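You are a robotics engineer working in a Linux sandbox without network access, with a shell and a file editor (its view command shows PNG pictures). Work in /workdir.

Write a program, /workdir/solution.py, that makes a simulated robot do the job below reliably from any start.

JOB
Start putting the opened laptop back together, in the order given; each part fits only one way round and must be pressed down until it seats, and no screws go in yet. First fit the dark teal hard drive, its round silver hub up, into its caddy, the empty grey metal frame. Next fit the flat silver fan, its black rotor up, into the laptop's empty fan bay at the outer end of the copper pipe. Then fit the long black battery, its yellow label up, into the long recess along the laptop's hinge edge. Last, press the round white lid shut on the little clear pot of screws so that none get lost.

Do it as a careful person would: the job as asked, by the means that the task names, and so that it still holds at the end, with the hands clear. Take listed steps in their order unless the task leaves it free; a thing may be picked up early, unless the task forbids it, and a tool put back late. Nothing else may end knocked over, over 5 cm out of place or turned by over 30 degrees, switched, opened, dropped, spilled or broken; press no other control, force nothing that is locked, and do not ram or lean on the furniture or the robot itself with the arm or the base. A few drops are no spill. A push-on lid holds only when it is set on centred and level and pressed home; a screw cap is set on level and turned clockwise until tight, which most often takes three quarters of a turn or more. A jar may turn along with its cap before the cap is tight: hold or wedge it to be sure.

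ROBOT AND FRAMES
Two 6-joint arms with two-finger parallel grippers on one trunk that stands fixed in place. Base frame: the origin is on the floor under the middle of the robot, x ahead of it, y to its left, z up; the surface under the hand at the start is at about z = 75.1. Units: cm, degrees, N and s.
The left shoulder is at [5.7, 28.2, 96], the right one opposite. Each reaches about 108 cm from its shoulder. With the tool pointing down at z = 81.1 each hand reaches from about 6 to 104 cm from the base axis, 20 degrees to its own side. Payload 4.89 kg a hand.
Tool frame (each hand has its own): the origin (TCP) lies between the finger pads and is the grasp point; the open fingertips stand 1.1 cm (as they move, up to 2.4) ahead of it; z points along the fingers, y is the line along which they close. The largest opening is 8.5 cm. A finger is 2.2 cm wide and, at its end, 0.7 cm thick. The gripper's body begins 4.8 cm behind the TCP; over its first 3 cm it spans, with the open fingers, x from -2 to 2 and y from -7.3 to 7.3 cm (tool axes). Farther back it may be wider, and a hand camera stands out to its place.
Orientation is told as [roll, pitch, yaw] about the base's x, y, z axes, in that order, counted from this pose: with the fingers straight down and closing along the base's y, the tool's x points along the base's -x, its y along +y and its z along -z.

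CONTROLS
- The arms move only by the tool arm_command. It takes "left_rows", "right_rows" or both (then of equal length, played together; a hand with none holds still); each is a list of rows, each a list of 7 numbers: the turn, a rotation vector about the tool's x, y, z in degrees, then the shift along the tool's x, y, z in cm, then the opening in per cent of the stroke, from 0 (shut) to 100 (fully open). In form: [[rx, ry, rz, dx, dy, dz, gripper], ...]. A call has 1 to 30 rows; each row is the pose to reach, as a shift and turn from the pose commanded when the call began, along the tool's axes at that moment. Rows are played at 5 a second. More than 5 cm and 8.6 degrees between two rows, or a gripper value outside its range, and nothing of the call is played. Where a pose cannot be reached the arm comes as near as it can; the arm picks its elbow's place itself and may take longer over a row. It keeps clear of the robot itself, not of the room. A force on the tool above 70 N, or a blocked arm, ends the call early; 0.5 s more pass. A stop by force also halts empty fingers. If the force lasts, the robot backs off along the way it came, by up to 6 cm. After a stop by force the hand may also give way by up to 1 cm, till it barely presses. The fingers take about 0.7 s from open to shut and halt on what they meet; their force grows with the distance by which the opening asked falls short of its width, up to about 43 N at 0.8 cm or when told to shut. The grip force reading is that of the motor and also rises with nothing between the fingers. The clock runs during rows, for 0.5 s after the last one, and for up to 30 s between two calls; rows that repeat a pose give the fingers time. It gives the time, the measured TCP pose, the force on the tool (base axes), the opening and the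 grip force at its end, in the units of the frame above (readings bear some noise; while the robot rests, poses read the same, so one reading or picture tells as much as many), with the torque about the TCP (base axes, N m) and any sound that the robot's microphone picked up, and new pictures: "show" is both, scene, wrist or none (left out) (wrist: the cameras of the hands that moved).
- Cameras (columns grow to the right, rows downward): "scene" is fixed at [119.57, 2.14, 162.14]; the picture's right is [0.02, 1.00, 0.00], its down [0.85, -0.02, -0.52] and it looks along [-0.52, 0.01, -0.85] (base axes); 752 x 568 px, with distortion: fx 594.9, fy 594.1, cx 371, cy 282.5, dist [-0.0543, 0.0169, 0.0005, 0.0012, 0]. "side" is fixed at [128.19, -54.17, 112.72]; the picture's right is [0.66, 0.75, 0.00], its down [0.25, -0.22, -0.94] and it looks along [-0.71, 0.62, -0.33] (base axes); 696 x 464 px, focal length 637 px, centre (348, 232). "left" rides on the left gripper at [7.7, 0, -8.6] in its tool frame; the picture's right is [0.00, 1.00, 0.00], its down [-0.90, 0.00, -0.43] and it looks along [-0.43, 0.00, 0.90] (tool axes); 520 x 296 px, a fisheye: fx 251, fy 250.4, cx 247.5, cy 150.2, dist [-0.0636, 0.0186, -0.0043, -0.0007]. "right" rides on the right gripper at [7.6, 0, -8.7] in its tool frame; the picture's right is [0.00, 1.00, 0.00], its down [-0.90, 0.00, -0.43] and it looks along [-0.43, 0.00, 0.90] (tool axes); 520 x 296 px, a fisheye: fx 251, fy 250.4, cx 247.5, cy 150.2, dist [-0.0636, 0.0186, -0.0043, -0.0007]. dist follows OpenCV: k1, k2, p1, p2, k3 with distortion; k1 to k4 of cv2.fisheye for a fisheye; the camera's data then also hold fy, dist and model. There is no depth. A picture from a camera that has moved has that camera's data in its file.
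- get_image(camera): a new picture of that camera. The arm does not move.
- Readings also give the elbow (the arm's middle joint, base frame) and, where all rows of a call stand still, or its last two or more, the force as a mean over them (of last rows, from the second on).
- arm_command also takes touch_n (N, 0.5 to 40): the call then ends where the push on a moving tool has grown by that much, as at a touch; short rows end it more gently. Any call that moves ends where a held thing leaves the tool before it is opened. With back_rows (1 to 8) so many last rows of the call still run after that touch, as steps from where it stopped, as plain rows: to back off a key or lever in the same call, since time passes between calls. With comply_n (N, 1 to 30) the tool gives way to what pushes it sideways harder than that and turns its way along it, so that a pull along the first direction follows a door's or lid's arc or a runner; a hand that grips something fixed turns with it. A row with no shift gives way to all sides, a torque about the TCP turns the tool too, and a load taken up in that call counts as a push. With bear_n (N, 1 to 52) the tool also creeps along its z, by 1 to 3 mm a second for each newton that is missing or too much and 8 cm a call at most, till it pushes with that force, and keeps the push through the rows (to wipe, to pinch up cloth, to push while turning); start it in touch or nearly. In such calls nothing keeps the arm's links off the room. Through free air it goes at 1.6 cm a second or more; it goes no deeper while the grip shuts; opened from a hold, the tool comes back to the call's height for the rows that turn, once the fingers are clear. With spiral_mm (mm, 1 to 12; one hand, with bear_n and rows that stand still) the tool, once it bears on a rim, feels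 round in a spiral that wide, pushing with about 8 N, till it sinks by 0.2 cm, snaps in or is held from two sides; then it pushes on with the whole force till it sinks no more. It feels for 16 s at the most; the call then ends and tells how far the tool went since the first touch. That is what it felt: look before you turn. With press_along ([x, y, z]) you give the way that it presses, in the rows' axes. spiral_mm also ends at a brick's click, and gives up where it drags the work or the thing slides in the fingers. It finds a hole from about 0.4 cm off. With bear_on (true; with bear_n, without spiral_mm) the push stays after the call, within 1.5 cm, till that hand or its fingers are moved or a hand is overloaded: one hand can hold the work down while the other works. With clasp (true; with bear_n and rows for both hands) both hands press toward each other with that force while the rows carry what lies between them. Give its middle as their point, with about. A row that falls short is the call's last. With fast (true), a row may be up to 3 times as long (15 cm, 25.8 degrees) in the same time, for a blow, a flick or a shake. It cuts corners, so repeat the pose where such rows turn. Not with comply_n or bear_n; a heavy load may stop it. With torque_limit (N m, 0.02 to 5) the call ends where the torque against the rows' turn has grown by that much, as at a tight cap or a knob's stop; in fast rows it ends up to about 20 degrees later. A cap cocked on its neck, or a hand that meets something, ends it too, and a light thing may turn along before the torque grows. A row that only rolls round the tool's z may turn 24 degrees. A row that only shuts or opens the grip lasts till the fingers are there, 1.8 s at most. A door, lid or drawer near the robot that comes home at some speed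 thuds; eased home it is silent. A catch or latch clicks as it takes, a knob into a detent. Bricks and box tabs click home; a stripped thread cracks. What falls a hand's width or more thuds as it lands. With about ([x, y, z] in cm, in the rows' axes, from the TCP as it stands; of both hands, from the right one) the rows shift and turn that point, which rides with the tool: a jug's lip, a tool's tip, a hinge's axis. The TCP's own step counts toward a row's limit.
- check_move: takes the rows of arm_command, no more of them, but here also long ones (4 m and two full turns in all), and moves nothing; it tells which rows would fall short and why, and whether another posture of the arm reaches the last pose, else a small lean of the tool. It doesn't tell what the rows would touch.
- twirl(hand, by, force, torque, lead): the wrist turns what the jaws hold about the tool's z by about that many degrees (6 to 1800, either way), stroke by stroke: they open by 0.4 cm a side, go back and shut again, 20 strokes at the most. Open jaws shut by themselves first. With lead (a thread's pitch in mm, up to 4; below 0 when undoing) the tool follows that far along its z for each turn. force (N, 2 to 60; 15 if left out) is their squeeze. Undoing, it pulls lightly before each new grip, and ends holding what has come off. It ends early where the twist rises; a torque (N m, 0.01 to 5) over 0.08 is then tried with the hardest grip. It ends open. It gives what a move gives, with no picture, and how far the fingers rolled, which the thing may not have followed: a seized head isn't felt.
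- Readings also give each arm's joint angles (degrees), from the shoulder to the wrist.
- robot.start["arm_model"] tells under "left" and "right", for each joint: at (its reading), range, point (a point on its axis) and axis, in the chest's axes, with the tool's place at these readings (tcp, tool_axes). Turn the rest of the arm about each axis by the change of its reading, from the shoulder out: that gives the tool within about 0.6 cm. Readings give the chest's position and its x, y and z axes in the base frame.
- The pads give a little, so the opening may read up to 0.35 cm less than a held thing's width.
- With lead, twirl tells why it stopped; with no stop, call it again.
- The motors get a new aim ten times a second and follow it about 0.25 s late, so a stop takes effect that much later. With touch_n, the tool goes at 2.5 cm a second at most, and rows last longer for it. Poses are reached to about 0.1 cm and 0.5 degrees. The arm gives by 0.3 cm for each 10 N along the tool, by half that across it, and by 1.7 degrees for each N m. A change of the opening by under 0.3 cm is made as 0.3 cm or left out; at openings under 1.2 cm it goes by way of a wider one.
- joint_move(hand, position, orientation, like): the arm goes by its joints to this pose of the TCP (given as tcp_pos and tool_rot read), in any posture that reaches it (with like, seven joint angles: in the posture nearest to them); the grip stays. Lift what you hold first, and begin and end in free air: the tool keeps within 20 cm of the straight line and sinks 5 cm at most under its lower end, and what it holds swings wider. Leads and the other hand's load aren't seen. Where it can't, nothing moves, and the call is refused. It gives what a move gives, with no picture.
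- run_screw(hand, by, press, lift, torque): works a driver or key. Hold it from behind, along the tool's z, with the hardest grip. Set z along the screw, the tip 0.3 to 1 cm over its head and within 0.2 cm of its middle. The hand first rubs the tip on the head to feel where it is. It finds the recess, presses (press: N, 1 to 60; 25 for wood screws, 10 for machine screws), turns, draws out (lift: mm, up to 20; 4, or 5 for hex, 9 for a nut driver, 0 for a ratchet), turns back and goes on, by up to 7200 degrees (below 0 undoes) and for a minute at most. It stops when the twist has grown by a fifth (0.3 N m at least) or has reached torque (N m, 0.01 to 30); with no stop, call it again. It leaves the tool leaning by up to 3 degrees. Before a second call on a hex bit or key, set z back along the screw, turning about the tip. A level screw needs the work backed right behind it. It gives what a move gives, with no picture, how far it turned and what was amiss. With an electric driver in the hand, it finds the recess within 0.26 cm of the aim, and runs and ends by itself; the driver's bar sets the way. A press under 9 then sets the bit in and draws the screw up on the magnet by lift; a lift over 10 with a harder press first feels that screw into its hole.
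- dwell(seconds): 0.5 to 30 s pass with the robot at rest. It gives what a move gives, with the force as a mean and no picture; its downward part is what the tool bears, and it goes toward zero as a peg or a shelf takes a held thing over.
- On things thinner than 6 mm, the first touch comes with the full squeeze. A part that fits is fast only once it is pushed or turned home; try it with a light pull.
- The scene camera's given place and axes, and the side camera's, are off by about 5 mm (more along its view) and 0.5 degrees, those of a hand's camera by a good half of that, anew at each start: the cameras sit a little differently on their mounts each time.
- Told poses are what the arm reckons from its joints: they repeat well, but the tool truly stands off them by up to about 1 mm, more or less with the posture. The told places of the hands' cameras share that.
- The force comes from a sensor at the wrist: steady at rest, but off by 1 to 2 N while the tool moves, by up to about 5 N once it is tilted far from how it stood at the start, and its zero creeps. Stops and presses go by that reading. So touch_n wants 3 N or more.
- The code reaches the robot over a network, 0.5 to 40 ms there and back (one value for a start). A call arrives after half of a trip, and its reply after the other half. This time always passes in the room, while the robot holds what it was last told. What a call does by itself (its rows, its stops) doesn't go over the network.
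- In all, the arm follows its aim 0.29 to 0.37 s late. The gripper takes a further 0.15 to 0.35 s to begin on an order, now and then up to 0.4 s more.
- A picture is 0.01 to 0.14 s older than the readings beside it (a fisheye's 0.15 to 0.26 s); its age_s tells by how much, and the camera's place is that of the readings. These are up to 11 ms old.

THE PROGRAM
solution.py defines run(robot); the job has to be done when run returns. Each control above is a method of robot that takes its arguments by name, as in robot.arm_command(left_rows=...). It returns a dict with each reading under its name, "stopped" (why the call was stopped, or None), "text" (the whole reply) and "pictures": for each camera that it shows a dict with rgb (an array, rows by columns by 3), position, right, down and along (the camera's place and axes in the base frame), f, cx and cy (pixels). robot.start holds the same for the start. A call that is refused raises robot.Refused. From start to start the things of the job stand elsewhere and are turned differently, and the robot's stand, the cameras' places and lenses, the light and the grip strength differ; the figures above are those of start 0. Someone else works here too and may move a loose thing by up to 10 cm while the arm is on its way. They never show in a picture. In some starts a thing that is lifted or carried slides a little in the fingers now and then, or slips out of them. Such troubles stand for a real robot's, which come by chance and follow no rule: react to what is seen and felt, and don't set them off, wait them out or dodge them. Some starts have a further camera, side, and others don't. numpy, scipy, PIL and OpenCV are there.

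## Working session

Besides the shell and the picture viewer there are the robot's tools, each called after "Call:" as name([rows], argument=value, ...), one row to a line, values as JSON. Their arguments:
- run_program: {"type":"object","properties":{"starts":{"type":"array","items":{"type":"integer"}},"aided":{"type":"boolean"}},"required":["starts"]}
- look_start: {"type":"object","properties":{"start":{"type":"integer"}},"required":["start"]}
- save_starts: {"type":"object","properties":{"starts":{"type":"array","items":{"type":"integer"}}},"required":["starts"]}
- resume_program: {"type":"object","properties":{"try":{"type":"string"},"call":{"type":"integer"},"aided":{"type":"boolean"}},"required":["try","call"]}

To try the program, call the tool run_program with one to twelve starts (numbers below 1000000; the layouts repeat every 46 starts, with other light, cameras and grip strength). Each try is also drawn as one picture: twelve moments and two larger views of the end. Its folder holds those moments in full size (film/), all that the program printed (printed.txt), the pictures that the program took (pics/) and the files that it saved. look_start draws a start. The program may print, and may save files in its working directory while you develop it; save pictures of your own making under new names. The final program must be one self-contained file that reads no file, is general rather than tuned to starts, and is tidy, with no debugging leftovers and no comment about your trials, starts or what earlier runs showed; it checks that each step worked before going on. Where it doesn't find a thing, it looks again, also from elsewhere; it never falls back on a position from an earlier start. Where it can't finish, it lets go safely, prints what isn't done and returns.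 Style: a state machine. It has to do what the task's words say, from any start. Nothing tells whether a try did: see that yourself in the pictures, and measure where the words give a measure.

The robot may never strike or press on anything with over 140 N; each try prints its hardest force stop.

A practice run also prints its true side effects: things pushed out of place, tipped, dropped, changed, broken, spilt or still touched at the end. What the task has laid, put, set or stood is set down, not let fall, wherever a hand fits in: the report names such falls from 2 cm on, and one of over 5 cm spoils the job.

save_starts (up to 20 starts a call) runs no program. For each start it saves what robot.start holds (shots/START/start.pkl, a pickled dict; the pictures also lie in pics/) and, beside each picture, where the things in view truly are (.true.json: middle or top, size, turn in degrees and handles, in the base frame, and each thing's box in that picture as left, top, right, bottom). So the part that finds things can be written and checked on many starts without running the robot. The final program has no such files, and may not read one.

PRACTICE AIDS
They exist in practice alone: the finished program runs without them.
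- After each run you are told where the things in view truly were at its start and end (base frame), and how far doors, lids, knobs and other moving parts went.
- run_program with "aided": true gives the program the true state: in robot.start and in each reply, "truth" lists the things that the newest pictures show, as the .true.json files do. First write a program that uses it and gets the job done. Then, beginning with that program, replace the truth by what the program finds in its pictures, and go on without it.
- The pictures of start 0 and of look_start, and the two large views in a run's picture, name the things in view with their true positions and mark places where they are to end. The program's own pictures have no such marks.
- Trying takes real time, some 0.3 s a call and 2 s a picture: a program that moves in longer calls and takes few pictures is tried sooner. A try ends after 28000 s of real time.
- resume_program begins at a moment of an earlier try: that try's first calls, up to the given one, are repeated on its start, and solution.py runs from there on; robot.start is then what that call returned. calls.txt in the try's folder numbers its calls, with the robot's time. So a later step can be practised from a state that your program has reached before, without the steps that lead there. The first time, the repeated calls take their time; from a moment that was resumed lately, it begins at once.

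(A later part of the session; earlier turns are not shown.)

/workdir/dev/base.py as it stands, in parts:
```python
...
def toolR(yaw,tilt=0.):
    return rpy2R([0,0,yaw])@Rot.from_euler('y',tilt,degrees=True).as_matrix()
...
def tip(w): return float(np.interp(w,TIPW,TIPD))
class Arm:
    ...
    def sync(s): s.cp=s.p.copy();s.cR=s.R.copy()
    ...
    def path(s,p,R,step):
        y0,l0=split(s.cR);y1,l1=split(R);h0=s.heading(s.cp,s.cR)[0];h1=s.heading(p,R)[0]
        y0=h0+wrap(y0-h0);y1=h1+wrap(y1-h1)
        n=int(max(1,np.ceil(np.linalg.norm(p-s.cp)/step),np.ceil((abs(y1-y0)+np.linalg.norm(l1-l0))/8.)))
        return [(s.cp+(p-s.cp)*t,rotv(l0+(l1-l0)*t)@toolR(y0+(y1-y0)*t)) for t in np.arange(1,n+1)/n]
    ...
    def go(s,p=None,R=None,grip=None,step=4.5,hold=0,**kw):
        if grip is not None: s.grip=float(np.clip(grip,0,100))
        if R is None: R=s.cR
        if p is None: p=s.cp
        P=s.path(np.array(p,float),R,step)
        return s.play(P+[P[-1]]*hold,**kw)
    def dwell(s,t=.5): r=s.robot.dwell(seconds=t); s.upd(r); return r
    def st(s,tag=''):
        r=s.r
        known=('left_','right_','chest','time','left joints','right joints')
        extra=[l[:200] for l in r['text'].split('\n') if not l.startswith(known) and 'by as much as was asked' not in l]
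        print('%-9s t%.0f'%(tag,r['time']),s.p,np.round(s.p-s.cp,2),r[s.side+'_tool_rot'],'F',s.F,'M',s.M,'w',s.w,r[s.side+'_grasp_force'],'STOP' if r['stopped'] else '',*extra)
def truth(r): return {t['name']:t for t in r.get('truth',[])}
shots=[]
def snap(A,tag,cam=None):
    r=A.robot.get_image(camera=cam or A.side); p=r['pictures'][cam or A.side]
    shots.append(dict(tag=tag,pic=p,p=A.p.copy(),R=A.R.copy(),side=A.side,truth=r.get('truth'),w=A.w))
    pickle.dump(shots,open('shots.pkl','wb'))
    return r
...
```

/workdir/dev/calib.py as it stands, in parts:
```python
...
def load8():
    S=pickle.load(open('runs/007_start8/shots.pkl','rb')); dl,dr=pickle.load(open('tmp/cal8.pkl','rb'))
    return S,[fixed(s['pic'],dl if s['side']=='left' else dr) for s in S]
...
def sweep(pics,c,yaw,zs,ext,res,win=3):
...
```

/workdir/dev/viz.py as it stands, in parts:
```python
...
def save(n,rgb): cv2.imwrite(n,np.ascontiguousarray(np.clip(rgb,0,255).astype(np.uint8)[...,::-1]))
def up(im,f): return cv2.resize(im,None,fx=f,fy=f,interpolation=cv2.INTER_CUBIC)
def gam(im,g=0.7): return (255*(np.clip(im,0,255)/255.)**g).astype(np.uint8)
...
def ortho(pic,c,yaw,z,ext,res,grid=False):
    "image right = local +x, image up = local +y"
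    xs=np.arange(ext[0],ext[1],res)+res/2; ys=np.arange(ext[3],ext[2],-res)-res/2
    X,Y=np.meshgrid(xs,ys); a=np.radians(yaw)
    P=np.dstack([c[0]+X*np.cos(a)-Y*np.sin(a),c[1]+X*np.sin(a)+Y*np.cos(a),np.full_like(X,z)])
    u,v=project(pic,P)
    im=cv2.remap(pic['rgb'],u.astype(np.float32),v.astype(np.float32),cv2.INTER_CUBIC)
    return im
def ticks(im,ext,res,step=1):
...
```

View /workdir/tmp/b.png

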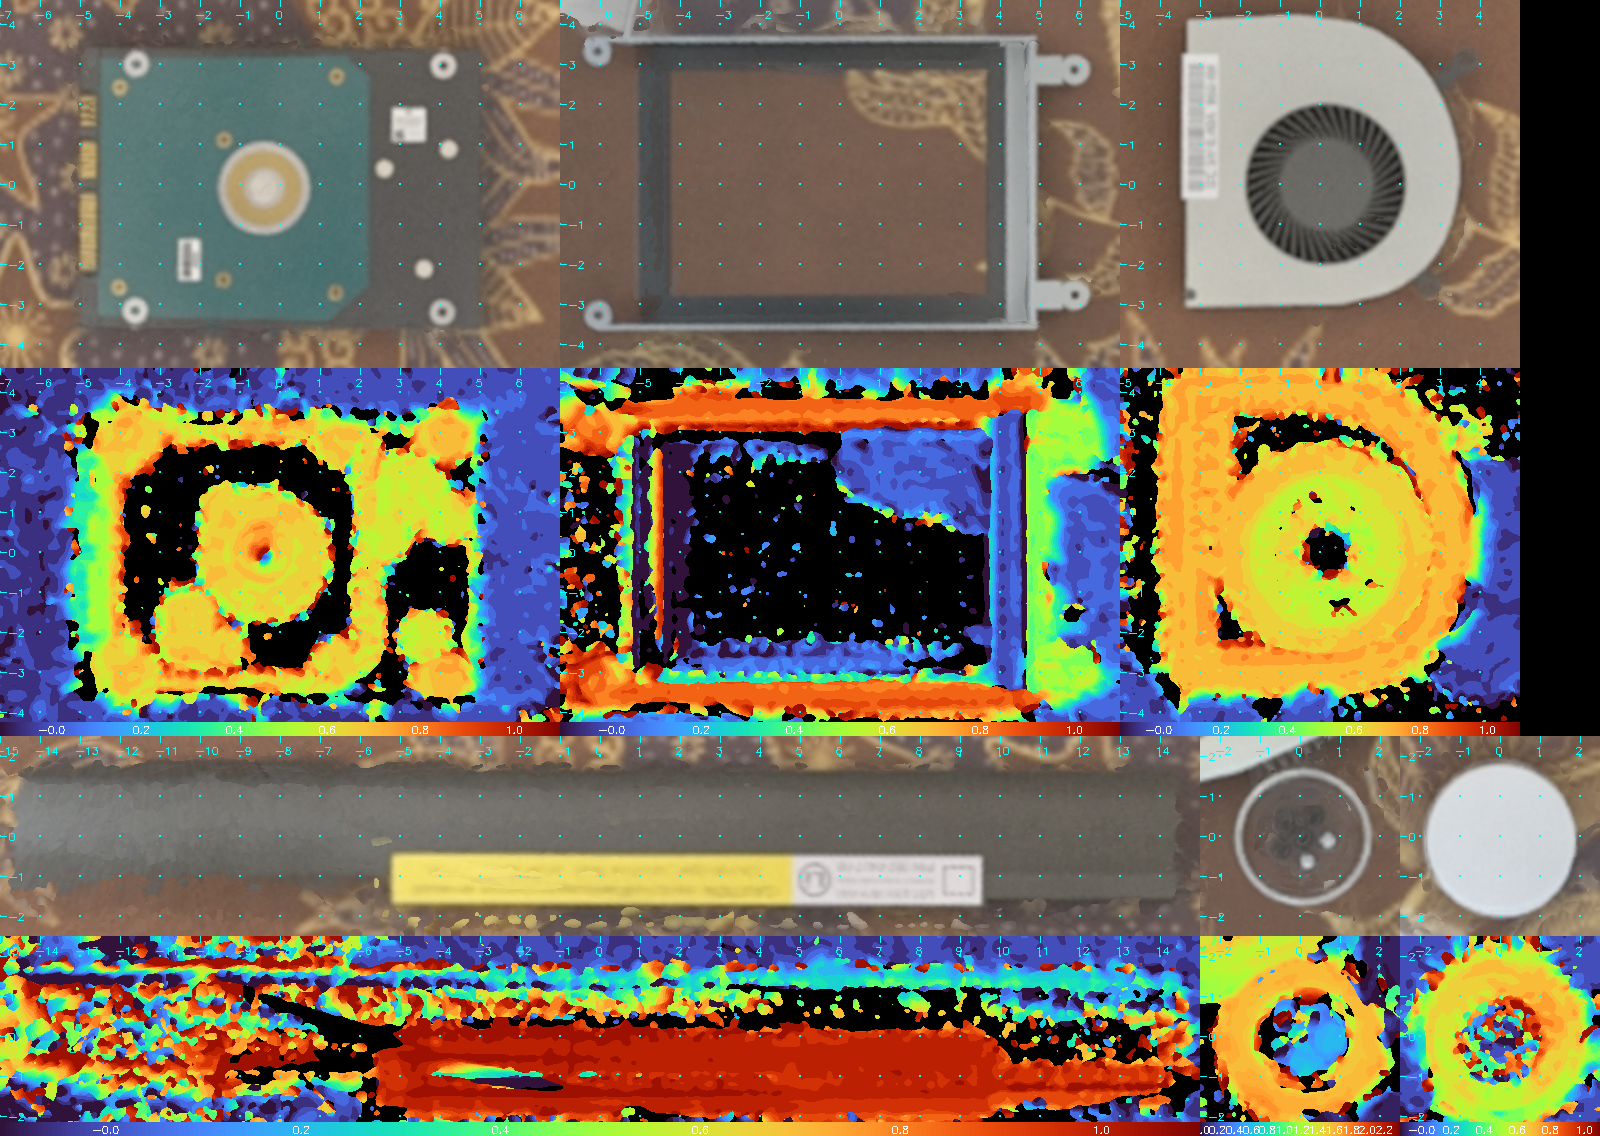

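```bash
cd /workdir
cat >> dev/base.py <<'E'
def loc(c,yaw,x,y,z=0):
    a=np.radians(yaw); return np.array([c[0]+x*np.cos(a)-y*np.sin(a),c[1]+x*np.sin(a)+y*np.cos(a),75.1+z])
def tr(A,*names,cam='scene'):
    r=snap(A,'tr',cam); T=truth(r)
    for n in names:
        if n in T: t=T[n]; print('    truth',n,t['centre'],t.get('yaw'),t.get('tilt'),t.get('foot_top_z'))
def pick(A,c,yaw,w,h,extra=1.0):
    R=toolR(yaw); p=np.array([c[0],c[1],c[2]+h+tip(w)])
    A.go(np.r_[A.cp[:2],max(A.cp[2],84)]); A.go(p+[0,0,5],R,grip=(w+extra)/8.5*100)
    A.go(p,step=1,hold=1); A.st('down')
    A.go(grip=(w-1)/8.5*100,hold=5); A.st('shut')
    A.go(p+[0,0,5],step=1.5,hold=2); A.st('lifted')
def lower(A,p,R,n=4,start=1.2):
    A.go(np.r_[p[:2],A.cp[2]],R); A.go(p+[0,0,start],hold=3); A.st('above'); snap(A,'above')
    A.go(p+[0,0,-.3],step=.1,touch_n=n); A.st('touch')
def press(A,p,yaw,w,fs=(5,15,30,45)):
    A.go(np.r_[A.cp[:2],p[2]+tip(w)+2]);A.go(p+[0,0,tip(w)+2],toolR(yaw),grip=w/8.5*100,hold=3)
    A.go(p+[0,0,tip(w)-.5],step=.15,touch_n=3); A.st('ptouch')
    for f in fs:
        A.go(hold=10,bear_n=f); A.st('bear%d'%f)
    A.go(A.p+[0,0,3],step=1); A.st('off')
E
cat > dev/exp4.py <<'E'
def run(robot):
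    L=Arm(robot,'left');Rr=Arm(robot,'right')
    T=truth(robot.start)
    Rr.go([40,-55,100],toolR(0))
    lap=np.array(T['opened laptop']['centre']); d=loc(T['hard drive']['centre'],0,0,0); b=loc(T['laptop battery']['centre'],0,0,0); f=d+[12,-2,0]
    c=T['drive caddy']['centre'];cy=T['drive caddy']['yaw']
    pick(L,d+[0,-.1,0],180-60*0 if False else 180-180,7,.25)
    t=loc(c,cy,-.3,0,.05+.25+tip(7))
    lower(L,t,toolR(cy),start=1.5)
    tr(L,'hard drive','drive caddy',cam='left')
    L.go(grip=7.6/8.5*100,hold=4);L.st('open')
    L.go(L.cp+[0,0,4],step=1); tr(L,'hard drive','drive caddy',cam='left')
    press(L,loc(c,cy,-.3,0,.75),cy,3.5); tr(L,'hard drive','drive caddy',cam='left')
    # fan
    pick(L,loc(f,-90,0,.55-.0),-90,7.2,.25)
    t=loc(lap,91,11.3,5.4-.55,1.05+.25+tip(7.2))
    lower(L,t,toolR(-89),start=1.5)
    tr(L,'laptop fan','fan rotor','opened laptop',cam='left')
    L.go(grip=7.7/8.5*100,hold=4);L.st('open')
    L.go(L.cp+[0,0,4],step=1); tr(L,'laptop fan','fan rotor',cam='left')
    press(L,loc(lap,91,11.3,5.2,1.75),-89,4.2); tr(L,'laptop fan','fan rotor','opened laptop',cam='left')
    # battery
    pick(L,b+[0,-.1,0],90,3.3,.15,extra=1.5)
    t=loc(lap,91,-.2,10.4,1.05+.15+tip(3.3))
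    lower(L,t,toolR(91),start=1.5)
    tr(L,'laptop battery','opened laptop',cam='left')
    L.go(grip=4.2/8.5*100,hold=4);L.st('open')
    L.go(L.cp+[0,0,4],step=1); tr(L,'laptop battery',cam='left')
    press(L,loc(lap,91,-.2,10.2,2.05),1,3); tr(L,'laptop battery','opened laptop',cam='left')
    L.go([50,45,100],toolR(0))
    lid=loc(T['screw pot lid']['centre'],0,0,0); pot=loc(T['screw pot']['centre'],0,0,0)
    pick(Rr,lid,90,3.7,.15,extra=1.5)
    lower(Rr,pot+[0,0,1.1+.15+tip(3.7)],toolR(110),start=1.6)
    tr(Rr,'screw pot lid','screw pot',cam='right')
    for fo in (5,15,25):
        Rr.go(hold=10,bear_n=fo); Rr.st('bear%d'%fo);tr(Rr,'screw pot lid','screw pot',cam='right')
    Rr.go(Rr.p+[0,0,.1]);Rr.go(grip=4.6/8.5*100,hold=4);Rr.st('open')
    Rr.go(Rr.cp+[0,0,4],step=1); tr(Rr,'screw pot lid','screw pot',cam='right')
    press(Rr,pot+[0,0,1.9],110,0);tr(Rr,'screw pot lid','screw pot',cam='right')
    Rr.go([40,-55,100],toolR(0))
E
cat dev/base.py dev/exp4.py > solution.py
```

```text
(no output)
```

Call:
run_program(starts=[8], aided=true)

```text
start 8: the program ran to its end; ended at 185 s after 100 calls; force stops 1, the hardest at 92 N; side effects: none; picture: runs/008_start8/film.png
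truly, at the start (base frame, cm): drive caddy middle [69.7, -18.3, 75.4], turned 105.0 degrees; opened laptop middle [44.6, 13.3, 76.5], turned -89.0 degrees; screw pot middle [55.3, -9.0, 76.1], turned -90.0 degrees; 4 GB memory module middle [50.9, 21.2, 76.6], turned -89.0 degrees; solid state drive middle [70.5, -33.0, 75.4], turned -98.0 degrees; hard drive middle [74.0, 18.0, 75.4], turned 0.0 degrees; laptop battery middle [63.6, 11.4, 75.5], turned -90.0 degrees; screw pot lid middle [52.0, -18.0, 75.4], turned -90.0 degrees; 8 GB memory module middle [77.0, -40.0, 75.2], turned -78.0 degrees; copper heat sink middle [42.3, 24.5, 76.6], turned -89.0 degrees; wireless card middle [41.8, 18.1, 76.7], turned -89.0 degrees; steel parts dish middle [85.0, 33.0, 76.6], turned -90.0 degrees; laptop screen lid middle [44.7, 13.3, 75.3], turned to -0.0 degrees (shut 0.0, open 130.0); laptop charging plug middle [91.5, -28.9, 75.5], turned 0.0 degrees; wireless card screw middle [40.3, 18.0, 76.6], turned -89.0 degrees; toothbrush middle [49.9, -8.3, 75.8], turned 23.0 degrees
truly, at the end (base frame, cm): drive caddy middle [69.7, -18.4, 75.4], turned 105.0 degrees; opened laptop middle [44.9, 13.4, 76.5], turned -89.0 degrees; screw pot middle [55.5, -8.9, 76.1], turned -90.0 degrees; copper heat sink middle [42.7, 24.5, 76.6], turned -89.0 degrees; 4 GB memory module middle [51.2, 21.2, 76.6], turned -89.0 degrees; wireless card middle [42.1, 18.1, 76.7], turned -89.0 degrees; laptop charger cord middle [69.3, -72.2, 77.6]; laptop screen lid middle [44.9, 13.4, 75.3], turned to -0.0 degrees (shut 0.0, open 130.0); laptop battery middle [34.2, 12.9, 76.6], turned -89.0 degrees; steel parts dish middle [85.0, 33.0, 76.6], turned -90.0 degrees; solid state drive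 middle [70.5, -33.0, 75.4], turned -98.0 degrees; laptop charger plug middle [72.5, -78.2, 78.4], turned -90.0 degrees
truly, parts that move: laptop screen lid turns from 0 (shut) to 130 (open) degrees: -0 at the start, -0 to -0 on the way, -0 at the end; fan rotor turns from 0 (shut) to 360 (open) degrees: 0 at the start, 0 to 0 on the way, 0 at the end
hardest at 92 N
touch     t151 [55.33 -8.98 79.25] [0. 0. 0.] [-0.1, -0.2, 109.9] F [0.2 0.8 1.5] M [-0.12  0.02  0.04] w 3.68 44.4 STOP stops so far: 1, the hardest at 92 N
    truth screw pot lid [55.3, -9.0, 77.2] -70.0 0 [76.8, 77.5]
    truth screw pot [55.4, -9.0, 76.1] -90.0 0 [75.0, 77.2]
bear5     t154 [55.35 -8.97 79.23] [0. 0. 0.] [-0.1, -0.2, 109.9] F [0.  0.9 4.7] M [-0.15  0.02  0.03] w 3.68 44.4  stops so far: 1, the hardest at 92 N
    truth screw pot lid [55.4, -9.0, 77.1] -70.0 0 [76.8, 77.5]
    truth screw pot [55.4, -9.0, 76.1] -90.0 0 [75.0, 77.2]
bear15    t156 [55.38 -8.97 79.13] [0. 0. 0.] [-0.3, -0.2, 109.9] F [ 0.2  0.9 14. ] M [-0.13  0.04  0.05] w 3.68 44.0  heard: snap stops so far: 1, the hardest at 92 N
    truth screw pot lid [55.4, -9.0, 77.0] -70.0 0 [76.7, 77.4]
    truth screw pot [55.4, -9.0, 76.1] -90.0 0 [75.0, 77.1]
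bear25    t159 [55.52 -8.9  79.11] [0. 0. 0.] [-0.3, -0.2, 109.9] F [-1.7  0.3 25.7] M [-0.18  0.11  0.04] w 3.68 44.8  stops so far: 1, the hardest at 92 N
    truth screw pot lid [55.5, -8.9, 77.0] -70.0 0 [76.6, 77.4]
    truth screw pot [55.5, -8.9, 76.1] -90.0 0 [75.0, 77.1]
open      t163 [55.47 -8.9  79.17] [-0.05  0.   -0.04] [-0.4, -0.1, 109.9] F [-0.2  0.7  0.2] M [-0.11 -0.02  0.05] w 4.64 0.2  stops so far: 1, the hardest at 92 N
    truth screw pot lid [55.5, -8.9, 77.1] -70.0 0 [76.7, 77.5]
    truth screw pot [55.5, -8.9, 76.1] -90.0 0 [75.1, 77.2]
ptouch    t169 [55.12 -9.1  79.84] [0. 0. 0.] [0.1, 0.1, 109.8] F [-0.3  0.7  1.1] M [-0.09 -0.05  0.03] w 0.0 44.0 STOP stops so far: 1, the hardest at 92 N
bear5     t172 [55.16 -9.07 79.81] [0. 0. 0.] [0.0, 0.1, 109.8] F [-0.4  0.6  5.1] M [-0.1  -0.02  0.03] w 0.0 43.5  stops so far: 1, the hardest at 92 N
bear15    t175 [55.19 -9.05 79.78] [0. 0. 0.] [-0.2, 0.1, 109.8] F [-0.3  0.8 14.4] M [-0.07 -0.01  0.03] w 0.0 43.6  stops so far: 1, the hardest at 92 N
bear30    t177 [55.34 -9.01 79.75] [0. 0. 0.] [-0.5, 0.0, 109.9] F [-0.3  0.9 27.7] M [-0.08 -0.01  0.03] w 0.0 44.0  stops so far: 1, the hardest at 92 N
bear45    t180 [55.43 -8.94 79.7 ] [0. 0. 0.] [-0.8, 0.1, 109.8] F [-1.3 -1.  45.8] M [-0.08  0.04  0.03] w 0.0 44.1  stops so far: 1, the hardest at 92 N
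off       t182 [55.12 -9.07 80.74] [-0.31 -0.13 -1.96] [0.1, 0.1, 109.8] F [0.1 0.6 0. ] M [-0.1   0.01  0.02] w 0.0 44.0  stops so far: 1, the hardest at 92 N
    truth screw pot lid [55.5, -8.9, 77.1] -70.0 0 [76.7, 77.4]
    truth screw pot [55.5, -8.9, 76.1] -90.0 0 [75.1, 77.2]
```

```bash
cd /workdir; sed 's/stops so far.*//' runs/008_start8/printed.txt | cut -c1-260 | head -72
```

```text
down      t7 [74.01 17.95 76.94] [ 0.01  0.05 -0.02] [0.1, -0.1, 0.0] F [0.3 0.  0.7] M [0.01 0.06 0.01] w 8.04 0.0 
shut      t10 [74.01 17.96 76.95] [ 0.01  0.06 -0.01] [0.0, -0.1, 0.0] F [ 0.2 -0.2  0.7] M [-0.01  0.05  0.03] w 6.96 45.4 
lifted    t12 [74.   17.95 81.97] [0.   0.05 0.01] [0.1, -0.1, 0.0] F [ 0.3 -0.2 -1.2] M [ 0.04  0.06 -0.01] w 6.96 46.3 
above     t16 [ 69.77 -18.62  78.52] [0. 0. 0.] [0.0, 0.0, 104.9] F [ 0.6  0.7 -0.4] M [-0.11  0.1  -0.01] w 6.04 0.0 STOP stopped in row 4 (left hand): the held thing left the tool; the commanded pose is now the measured one
touch     t18 [ 69.78 -18.63  78.5 ] [0. 0. 0.] [-0.1, 0.0, 105.0] F [0.5 0.7 0.5] M [-0.08  0.1   0.  ] w 6.04 0.1 STOP
    truth hard drive [70.1, -18.5, 76.0] 105.0 3 [75.5, 76.6]
    truth drive caddy [69.7, -18.3, 75.4] 105.0 0 [75.1, 75.8]
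open      t20 [ 69.78 -18.63  78.5 ] [0. 0. 0.] [-0.1, 0.0, 105.0] F [ 0.8  0.7 -0.5] M [-0.09  0.12 -0.01] w 7.64 0.1 
    truth hard drive [70.1, -18.5, 76.0] 105.0 3 [75.5, 76.6]
    truth drive caddy [69.7, -18.3, 75.4] 105.0 0 [75.1, 75.8]
ptouch    t27 [ 69.75 -18.56  78.88] [0. 0. 0.] [-0.1, 0.0, 105.0] F [-0.1  0.6  0.6] M [-0.08  0.    0.  ] w 3.52 0.1 STOP
bear5     t30 [ 69.78 -18.55  78.86] [0. 0. 0.] [-0.4, 0.0, 105.0] F [-0.8  1.3  5. ] M [ 0.03 -0.05  0.01] w 3.52 0.2 
bear15    t33 [ 70.07 -18.46  78.75] [0. 0. 0.] [-1.1, 0.1, 105.0] F [ 2.   3.1 14.5] M [ 0.17 -0.29 -0.01] w 3.6 2.7 
bear30    t36 [ 70.12 -18.48  78.72] [0. 0. 0.] [-0.8, 0.2, 105.0] F [ 0.5  6.  30.2] M [ 0.29  0.07 -0.02] w 3.48 6.0 
bear45    t39 [ 70.12 -18.49  78.71] [0. 0. 0.] [-0.7, 0.3, 105.0] F [-0.4  8.1 44.2] M [ 0.34  0.25 -0.04] w 3.56 9.4 
off       t41 [ 69.81 -18.55  79.04] [0. 0. 0.] [-0.2, 0.0, 105.0] F [ 0.6  0.2 -0.5] M [-0.03  0.09  0.01] w 3.64 0.0 
    truth hard drive [70.0, -18.5, 76.0] 105.0 3 [75.5, 76.6]
    truth drive caddy [69.7, -18.4, 75.4] 105.0 0 [75.1, 75.8]
down      t50 [86.55 16.01 76.76] [ 0.    0.01 -0.13] [-0.4, 0.1, -90.0] F [ 0.2  0.1 -0.2] M [-0.01  0.03 -0.01] w 8.28 0.0 
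shut      t52 [86.55 16.01 76.79] [ 0.    0.01 -0.1 ] [-0.4, 0.1, -90.0] F [0.2 0.7 0.6] M [-0.05  0.08 -0.02] w 7.24 49.4 
lifted    t54 [86.6  15.96 81.79] [ 0.05 -0.04 -0.1 ] [-0.4, 0.1, -90.0] F [-0.2  0.5 -1.2] M [-0.05 -0.03 -0.01] w 7.24 49.4 
above     t59 [39.53 24.54 79.48] [-0.02  0.03  0.04] [-0.2, 0.1, -90.0] F [ 0.8 -0.2 -0.7] M [0.05 0.1  0.01] w 6.16 0.1 
touch     t63 [39.57 24.53 78.02] [0. 0. 0.] [-0.1, 0.1, -90.0] F [-0.3  0.1  0.2] M [ 0.01 -0.01 -0.01] w 6.16 0.1 STOP
    truth laptop fan [83.3, 16.3, 75.4] -89.0 0 [75.1, 75.8]
    truth fan rotor [82.8, 16.4, 75.4] None None None
    truth opened laptop [44.6, 13.3, 76.5] -89.0 0 [75.8, 77.2]
open      t65 [39.52 24.52 78.06] [-0.05 -0.01  0.04] [-0.1, 0.1, -90.0] F [-1.   0.5  0.8] M [ 0.01 -0.02  0.  ] w 7.8 0.1 
    truth fan rotor [82.8, 16.4, 75.4] None None None
ptouch    t73 [39.15 24.52 78.52] [-0.05  0.01 -0.  ] [-0.2, 0.1, -89.0] F [ 0.4  0.  -0.5] M [0.   0.04 0.  ] w 4.16 0.1 
bear5     t76 [39.21 24.51 78.39] [0. 0. 0.] [0.1, 0.1, -89.0] F [ 0.1 -0.2  5. ] M [-0.08 -0.1  -0.01] w 4.2 0.6 
bear15    t79 [39.26 24.51 78.38] [0. 0. 0.] [-0.1, 0.1, -89.0] F [ 0.1 -0.6 13.9] M [ 0.16  0.1  -0.08] w 4.2 2.4 
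bear30    t82 [39.27 24.51 78.39] [0. 0. 0.] [0.0, 0.2, -89.0] F [-3.   4.9 28.2] M [-0.17  0.2   0.12] w 4.12 6.7 
bear45    t84 [39.42 24.52 78.35] [0. 0. 0.] [-0.1, 0.2, -89.0] F [ 1.1 -0.7 -1. ] M [ 0.11  0.14 -0.01] w 5.0 1.8 STOP 
off       t85 [39.33 24.55 81.4 ] [-0.09  0.03  0.05] [0.0, 0.1, -88.9] F [-0.1  0.1 -0.8] M [ 0.01 -0.01  0.  ] w 4.24 0.0  
    truth fan rotor [82.8, 16.4, 75.4] None None None
    truth opened laptop [44.9, 13.4, 76.5] -89.0 0 [75.8, 77.2]
down      t94 [63.56 11.4  77.65] [-0.04  0.1   0.11] [-0.1, 0.2, 89.9] F [ 0.6  0.5 -0.2] M [-0.06  0.09  0.  ] w 4.84 0.0  
shut      t96 [63.57 11.4  77.67] [-0.03  0.1   0.13] [-0.1, 0.2, 89.9] F [1.3 0.3 0.4] M [-0.03  0.14  0.02] w 3.28 47.0  
lifted    t98 [63.59 11.38 82.68] [-0.01  0.08  0.14] [-0.1, 0.2, 89.9] F [ 0.6  0.3 -2.8] M [-0.04  0.08  0.  ] w 3.28 45.6  
above     t102 [34.21 12.98 80.18] [0.   0.06 0.09] [0.1, 0.1, 91.1] F [ 0.1  0.4 -3.2] M [-0.05  0.02  0.  ] w 3.28 45.3  
touch     t106 [34.19 12.92 78.78] [0. 0. 0.] [0.1, 0.1, 91.1] F [-0.1 -0.1 -2.2] M [ 0.01 -0.03  0.  ] w 3.28 45.3 STOP 
    truth laptop battery [34.1, 12.9, 76.6] -89.0 1 [76.1, 77.2]
    truth opened laptop [44.9, 13.4, 76.5] -89.0 0 [75.8, 77.2]
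open      t108 [34.2  12.93 78.92] [0.01 0.01 0.14] [-0.2, 0.1, 91.1] F [-1.4  1.3  2.9] M [-0.01 -0.12  0.  ] w 4.2 0.1  
    truth laptop battery [34.1, 12.9, 76.6] -89.0 0 [76.1, 77.1]
ptouch    t117 [34.37 12.93 79.49] [0. 0. 0.] [-0.2, -0.1, 1.0] F [-0.6 -0.1 -0.5] M [ 0.03 -0.1   0.  ] w 3.0 0.0 STOP 
bear5     t120 [34.37 12.92 79.48] [0. 0. 0.] [0.0, -0.1, 1.0] F [-2.   0.1  5.4] M [ 0.16 -0.11  0.03] w 3.0 0.5  
bear15    t123 [34.37 12.91 79.48] [0. 0. 0.] [0.0, -0.2, 1.0] F [-3.9  1.4 14.6] M [ 0.17 -0.07  0.02] w 3.0 1.2  
bear30    t126 [34.38 12.88 79.47] [0. 0. 0.] [0.1, -0.2, 1.0] F [-6.8  2.4 28.4] M [0.29 0.   0.01] w 3.04 4.1  
bear45    t129 [34.47 12.83 79.47] [0. 0. 0.] [0.1, -0.4, 1.1] F [-7.7  1.  45.1] M [0.25 0.18 0.02] w 3.0 7.9  
off       t130 [34.4  12.97 80.75] [0. 0. 0.] [0.1, -0.1, 1.1] F [ 0.1 -0.2 -1. ] M [ 0.04  0.02 -0.01] w 2.8 0.0 STOP 
    truth laptop battery [34.2, 12.9, 76.6] -89.0 0 [76.1, 77.1]
    truth opened laptop [44.9, 13.4, 76.5] -89.0 0 [75.8, 77.2]
down      t140 [ 52.08 -18.01  77.49] [ 0.08 -0.01 -0.  ] [0.2, -0.1, 89.9] F [0.  0.5 0.3] M [-0.08  0.    0.02] w 5.24 0.2  
shut      t143 [ 51.98 -17.98  77.53] [-0.02  0.02  0.04] [0.2, -0.1, 89.9] F [-0.2  0.7  0.7] M [-0.1  -0.05  0.04] w 3.68 44.4  
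lifted    t145 [ 52.02 -17.98  82.47] [ 0.02  0.02 -0.02] [0.2, -0.1, 89.9] F [ 0.   0.7 -0.3] M [-0.1  -0.01  0.01] w 3.68 44.1  
above     t148 [55.33 -8.97 80.2 ] [0.03 0.03 0.01] [-0.1, -0.2, 109.9] F [-0.1  0.5  0.2] M [-0.08 -0.02  0.04] w 3.68 44.1  
touch     t151 [55.33 -8.98 79.25] [0. 0. 0.] [-0.1, -0.2, 109.9] F [0.2 0.8 1.5] M [-0.12  0.02  0.04] w 3.68 44.4 STOP 
    truth screw pot lid [55.3, -9.0, 77.2] -70.0 0 [76.8, 77.5]
    truth screw pot [55.4, -9.0, 76.1] -90.0 0 [75.0, 77.2]
bear5     t154 [55.35 -8.97 79.23] [0. 0. 0.] [-0.1, -0.2, 109.9] F [0.  0.9 4.7] M [-0.15  0.02  0.03] w 3.68 44.4  
    truth screw pot lid [55.4, -9.0, 77.1] -70.0 0 [76.8, 77.5]
    truth screw pot [55.4, -9.0, 76.1] -90.0 0 [75.0, 77.2]
bear15    t156 [55.38 -8.97 79.13] [0. 0. 0.] [-0.3, -0.2, 109.9] F [ 0.2  0.9 14. ] M [-0.13  0.04  0.05] w 3.68 44.0  heard: snap 
    truth screw pot lid [55.4, -9.0, 77.0] -70.0 0 [76.7, 77.4]
    truth screw pot [55.4, -9.0, 76.1] -90.0 0 [75.0, 77.1]
bear25    t159 [55.52 -8.9  79.11] [0. 0. 0.] [-0.3, -0.2, 109.9] F [-1.7  0.3 25.7] M [-0.18  0.11  0.04] w 3.68 44.8  
    truth screw pot lid [55.5, -8.9, 77.0] -70.0 0 [76.6, 77.4]
    truth screw pot [55.5, -8.9, 76.1] -90.0 0 [75.0, 77.1]
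open      t163 [55.47 -8.9  79.17] [-0.05  0.   -0.04] [-0.4, -0.1, 109.9] F [-0.2  0.7  0.2] M [-0.11 -0.02  0.05] w 4.64 0.2  
    truth screw pot lid [55.5, -8.9, 77.1] -70.0 0 [76.7, 77.5]
    truth screw pot [55.5, -8.9, 76.1] -90.0 0 [75.1, 77.2]
```

```bash
cd /workdir; python3 - <<'E'
s=open('dev/base.py').read()
s=s.replace("known=('left_',","known=('stops so far','left_',")
s=s.replace("""    A.go(A.p+[0,0,3],step=1); A.st('off')""","""    A.go(A.p+[0,0,5],step=1,hold=2); A.sync(); A.st('off')""")
open('dev/base.py','w').write(s)
E
cat > dev/exp5.py <<'E'
def run(robot):
    L=Arm(robot,'left');Rr=Arm(robot,'right')
    T=truth(robot.start)
    Rr.go([40,-55,100],toolR(0))
    d=loc(T['hard drive']['centre'],0,0,0)
    for h,short in ((.25,1.),(.25,.25),(.05,1.),(.12,.4)):
        print('---',h,short)
        p=d+[0,-.05,h+tip(7)]
        L.go(p+[0,0,5],toolR(0),grip=7.8/8.5*100)
        L.go(p,step=1,hold=2)
        L.go(grip=(7-short)/8.5*100,hold=5); L.st('shut')
        L.go(p+[0,0,1.2],step=.5,hold=2); L.st('lifted');tr(L,'hard drive',cam='left')
        for k in range(2):
            L.dwell(4);L.st('dw');tr(L,'hard drive',cam='left')
        L.go(p+[3,0,1.2]);L.go(p+[0,0,1.2],hold=2);L.st('moved');tr(L,'hard drive',cam='left')
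        L.go(p,step=.3,touch_n=5);L.go(grip=7.8/8.5*100,hold=4);L.go(p+[0,0,5])
        T=truth(snap(L,'x')); d=loc(T['hard drive']['centre'],0,0,0)
E
cat dev/base.py dev/exp5.py > solution.py
```

```text
(no output)
```

Call:
run_program(starts=[8], aided=true)

```text
start 8: the program ran to its end; ended at 99 s after 65 calls; force stops 0; side effects: none; picture: runs/009_start8/film.png
truly, at the start (base frame, cm): drive caddy middle [69.7, -18.3, 75.4], turned 105.0 degrees; opened laptop middle [44.6, 13.3, 76.5], turned -89.0 degrees; screw pot middle [55.3, -9.0, 76.1], turned -90.0 degrees; 4 GB memory module middle [50.9, 21.2, 76.6], turned -89.0 degrees; solid state drive middle [70.5, -33.0, 75.4], turned -98.0 degrees; hard drive middle [74.0, 18.0, 75.4], turned 0.0 degrees; laptop battery middle [63.6, 11.4, 75.5], turned -90.0 degrees; screw pot lid middle [52.0, -18.0, 75.4], turned -90.0 degrees; 8 GB memory module middle [77.0, -40.0, 75.2], turned -78.0 degrees; copper heat sink middle [42.3, 24.5, 76.6], turned -89.0 degrees; wireless card middle [41.8, 18.1, 76.7], turned -89.0 degrees; steel parts dish middle [85.0, 33.0, 76.6], turned -90.0 degrees; laptop screen lid middle [44.7, 13.3, 75.3], turned to -0.0 degrees (shut 0.0, open 130.0); laptop charging plug middle [91.5, -28.9, 75.5], turned 0.0 degrees; wireless card screw middle [40.3, 18.0, 76.6], turned -89.0 degrees; toothbrush middle [49.9, -8.3, 75.8], turned 23.0 degrees
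truly, at the end (base frame, cm): drive caddy middle [69.7, -18.3, 75.4], turned 105.0 degrees; opened laptop middle [44.6, 13.3, 76.5], turned -89.0 degrees; screw pot middle [55.3, -9.0, 76.1], turned -90.0 degrees; hard drive middle [74.0, 18.4, 75.4], turned 0.0 degrees; fan rotor middle [86.0, 16.0, 75.4], turned to 0.0 degrees (shut 0.0, open 360.0); laptop battery middle [63.6, 11.4, 75.5], turned -90.0 degrees; laptop fan middle [86.6, 15.8, 75.4], turned -90.0 degrees; steel parts dish middle [85.0, 33.0, 76.6], turned -90.0 degrees; 4 GB memory module middle [50.9, 21.2, 76.6], turned -89.0 degrees; cleaning cloth middle [98.5, 29.2, 75.1], its own corners [[90.5, 33.1, 75.1], [90.7, 33.1, 75.2], [106.5, 32.7, 75.2], [106.4, 32.8, 75.1]], 54% lying open; paste spreader middle [99.0, 3.2, 75.4], turned -86.0 degrees; laptop screen lid middle [44.7, 13.3, 75.3], turned to -0.0 degrees (shut 0.0, open 130.0); wireless card middle [41.8, 18.1, 76.7], turned -89.0 degrees; copper heat sink middle [42.3, 24.5, 76.6], turned -89.0 degrees; toothbrush middle [49.9, -8.3, 75.8], turned 23.0 degrees; thermal paste tin middle [99.5, -11.0, 75.7], turned -90.0 degrees
truly, parts that move: laptop screen lid turns from 0 (shut) to 130 (open) degrees: -0 at the start, -0 to -0 on the way, -0 at the end; fan rotor turns from 0 (shut) to 360 (open) degrees: 0 at the start, 0 to 0 on the way, 0 at the end
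  0.  -0.3] M [0.01 0.02 0.  ] w 6.96 16.5 
lifted    t34 [74.   18.08 78.15] [ 0.    0.03 -0.01] [0.1, -0.1, 0.0] F [ 0.1 -0.3 -1.9] M [0.06 0.   0.  ] w 6.96 15.7 
    truth hard drive [74.0, 18.2, 76.6] 0.0 0 [76.3, 77.0]
dw        t39 [73.99 18.08 78.14] [-0.01  0.03 -0.02] [0.1, -0.1, 0.0] F [ 0.5 -0.3 -1.8] M [0.05 0.06 0.  ] w 6.96 15.9 
    truth hard drive [74.0, 18.2, 76.6] 0.0 0 [76.3, 77.0]
dw        t43 [73.99 18.08 78.14] [-0.01  0.03 -0.02] [0.1, -0.1, 0.0] F [ 0.3 -0.3 -2. ] M [0.05 0.04 0.  ] w 6.96 16.1 
    truth hard drive [74.0, 18.2, 76.6] 0.0 0 [76.3, 77.0]
moved     t47 [74.   18.07 78.15] [ 0.    0.02 -0.01] [0.1, 0.2, 0.0] F [ 0.6 -0.3 -2.4] M [0.04 0.09 0.  ] w 6.96 15.8 
    truth hard drive [74.0, 18.2, 76.6] 0.0 0 [76.2, 77.0]
--- 0.05 1.0
shut      t58 [73.99 18.18 76.79] [-0.01  0.03  0.03] [0.1, 0.2, 0.0] F [-0.1 -0.8  0.4] M [ 0.11  0.02 -0.01] w 6.96 45.9 
lifted    t59 [74.06 18.15 77.95] [ 0.06  0.   -0.01] [0.1, 0.2, 0.0] F [-0.5 -0.3 -2.2] M [ 0.06 -0.07  0.  ] w 6.96 45.6 
    truth hard drive [74.0, 18.2, 76.6] 0.0 0 [76.2, 76.9]
dw        t64 [74.06 18.15 77.95] [ 0.06  0.   -0.01] [0.1, 0.2, 0.0] F [-0.8 -0.1 -2.2] M [ 0.03 -0.12  0.  ] w 6.96 46.0 
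    truth hard drive [74.0, 18.3, 76.6] 0.0 0 [76.2, 76.9]
dw        t68 [74.06 18.15 77.95] [ 0.06  0.   -0.01] [0.1, 0.2, 0.0] F [-0.6 -0.2 -2.2] M [ 0.05 -0.09  0.  ] w 6.96 46.4 
    truth hard drive [74.0, 18.3, 76.6] 0.0 0 [76.2, 76.9]
moved     t70 [74.   18.16 77.97] [0.   0.01 0.01] [0.0, 0.0, 0.1] F [ 0.2  0.1 -2.3] M [0.   0.03 0.  ] w 6.96 45.7 
    truth hard drive [74.0, 18.3, 76.6] 0.0 0 [76.2, 76.9]
--- 0.12 0.4
shut      t81 [74.01 18.28 76.84] [0.01 0.03 0.01] [0.0, 0.0, 0.1] F [-1.  -0.4  1.5] M [ 0.01  0.15 -0.05] w 6.96 25.7 
lifted    t82 [73.99 18.3  78.05] [-0.01  0.05  0.02] [-0.1, 0.1, 0.1] F [-0.1 -0.4 -2.2] M [ 0.05  0.   -0.01] w 6.96 26.6 
    truth hard drive [74.0, 18.4, 76.6] 0.0 0 [76.3, 77.0]
dw        t87 [73.99 18.3  78.04] [-0.01  0.05  0.01] [-0.1, 0.1, 0.1] F [ 0.  -0.4 -2.2] M [ 0.05  0.   -0.01] w 6.96 26.4 
    truth hard drive [74.0, 18.4, 76.6] 0.0 0 [76.3, 77.0]
dw        t92 [73.99 18.3  78.04] [-0.01  0.05  0.01] [-0.1, 0.1, 0.1] F [-0.1 -0.2 -2.4] M [ 0.04  0.   -0.01] w 6.96 26.1 
    truth hard drive [74.0, 18.4, 76.6] 0.0 0 [76.3, 77.0]
moved     t94 [73.99 18.28 78.04] [-0.01  0.03  0.01] [-0.1, 0.1, 0.1] F [ 0.4  0.6 -1.8] M [-0.06  0.06 -0.01] w 6.96 25.5 
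    truth hard drive [74.0, 18.4, 76.6] 0.0 0 [76.3, 77.0]
```

```bash
cd /workdir; cut -c1-200 $(ls -d runs/* | tail -1)/printed.txt | head -30
```

```text
--- 0.25 1.0
shut      t9 [74.   17.96 77.  ] [0.   0.01 0.04] [0.1, -0.1, 0.0] F [-0.3  0.   0.4] M [ 0.02 -0.05 -0.01] w 6.96 45.9 
lifted    t11 [73.96 17.98 78.15] [-0.04  0.03 -0.01] [0.1, -0.1, 0.0] F [ 0.3 -0.4 -1.4] M [ 0.05  0.04 -0.02] w 6.96 45.9 
    truth hard drive [74.0, 18.1, 76.5] 0.0 0 [76.2, 76.9]
dw        t15 [73.96 17.98 78.14] [-0.04  0.03 -0.02] [0.1, -0.1, 0.0] F [ 0.2 -0.3 -1.5] M [ 0.03  0.03 -0.02] w 6.96 46.0 
    truth hard drive [74.0, 18.1, 76.5] 0.0 0 [76.2, 76.9]
dw        t20 [73.96 17.98 78.14] [-0.04  0.03 -0.02] [0.1, -0.1, 0.0] F [ 0.3 -0.2 -1.2] M [ 0.01  0.04 -0.03] w 6.96 45.2 
    truth hard drive [74.0, 18.1, 76.5] 0.0 0 [76.2, 76.9]
moved     t22 [73.98 17.96 78.15] [-0.02  0.01 -0.01] [0.1, -0.1, 0.0] F [ 0.7  0.1 -1.1] M [-0.02  0.08  0.  ] w 6.96 45.8 
    truth hard drive [74.0, 18.1, 76.6] 0.0 0 [76.2, 76.9]
--- 0.25 0.25
shut      t32 [74.02 18.07 76.94] [ 0.02  0.02 -0.02] [0.1, -0.1, 0.0] F [ 0.5  0.  -0.3] M [0.01 0.02 0.  ] w 6.96 16.5 
lifted    t34 [74.   18.08 78.15] [ 0.    0.03 -0.01] [0.1, -0.1, 0.0] F [ 0.1 -0.3 -1.9] M [0.06 0.   0.  ] w 6.96 15.7 
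    truth hard drive [74.0, 18.2, 76.6] 0.0 0 [76.3, 77.0]
dw        t39 [73.99 18.08 78.14] [-0.01  0.03 -0.02] [0.1, -0.1, 0.0] F [ 0.5 -0.3 -1.8] M [0.05 0.06 0.  ] w 6.96 15.9 
    truth hard drive [74.0, 18.2, 76.6] 0.0 0 [76.3, 77.0]
dw        t43 [73.99 18.08 78.14] [-0.01  0.03 -0.02] [0.1, -0.1, 0.0] F [ 0.3 -0.3 -2. ] M [0.05 0.04 0.  ] w 6.96 16.1 
    truth hard drive [74.0, 18.2, 76.6] 0.0 0 [76.3, 77.0]
moved     t47 [74.   18.07 78.15] [ 0.    0.02 -0.01] [0.1, 0.2, 0.0] F [ 0.6 -0.3 -2.4] M [0.04 0.09 0.  ] w 6.96 15.8 
    truth hard drive [74.0, 18.2, 76.6] 0.0 0 [76.2, 77.0]
--- 0.05 1.0
shut      t58 [73.99 18.18 76.79] [-0.01  0.03  0.03] [0.1, 0.2, 0.0] F [-0.1 -0.8  0.4] M [ 0.11  0.02 -0.01] w 6.96 45.9 
lifted    t59 [74.06 18.15 77.95] [ 0.06  0.   -0.01] [0.1, 0.2, 0.0] F [-0.5 -0.3 -2.2] M [ 0.06 -0.07  0.  ] w 6.96 45.6 
    truth hard drive [74.0, 18.2, 76.6] 0.0 0 [76.2, 76.9]
dw        t64 [74.06 18.15 77.95] [ 0.06  0.   -0.01] [0.1, 0.2, 0.0] F [-0.8 -0.1 -2.2] M [ 0.03 -0.12  0.  ] w 6.96 46.0 
    truth hard drive [74.0, 18.3, 76.6] 0.0 0 [76.2, 76.9]
dw        t68 [74.06 18.15 77.95] [ 0.06  0.   -0.01] [0.1, 0.2, 0.0] F [-0.6 -0.2 -2.2] M [ 0.05 -0.09  0.  ] w 6.96 46.4 
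    truth hard drive [74.0, 18.3, 76.6] 0.0 0 [76.2, 76.9]
moved     t70 [74.   18.16 77.97] [0.   0.01 0.01] [0.0, 0.0, 0.1] F [ 0.2  0.1 -2.3] M [0.   0.03 0.  ] w 6.96 45.7 
    truth hard drive [74.0, 18.3, 76.6] 0.0 0 [76.2, 76.9]
```

```bash
cd /workdir
cat > tmp/t.py <<'E'
import sys; sys.path.insert(0,'dev')
from calib import *
S,P=load8()
ext=(-18,18,-13,0);res=.04
H,C,T=sweep([P[i] for i in [26,27,29,30,33,34,35,36,37]],(44.6,13.3),91,np.arange(75.9,77.4,.1),ext,res,win=6)
a=ticks(up(gam(T,.7),2),ext,res/2)
ext=(-18,-10,7,13);res=.02
b=[ticks(gam(ortho(P[i],(44.6,13.3),91,76.6,ext,res),.6),ext,res) for i in (22,32)]
ext=(10,18,7,13)
b+=[ticks(gam(ortho(P[i],(44.6,13.3),91,76.6,ext,res),.6),ext,res) for i in (19,25)]
b=np.pad(np.hstack(b),((0,0),(0,200),(0,0)))
save('tmp/b.png',np.vstack([a,b]))
E
python3 tmp/t.py
```

```text
(no output)
```

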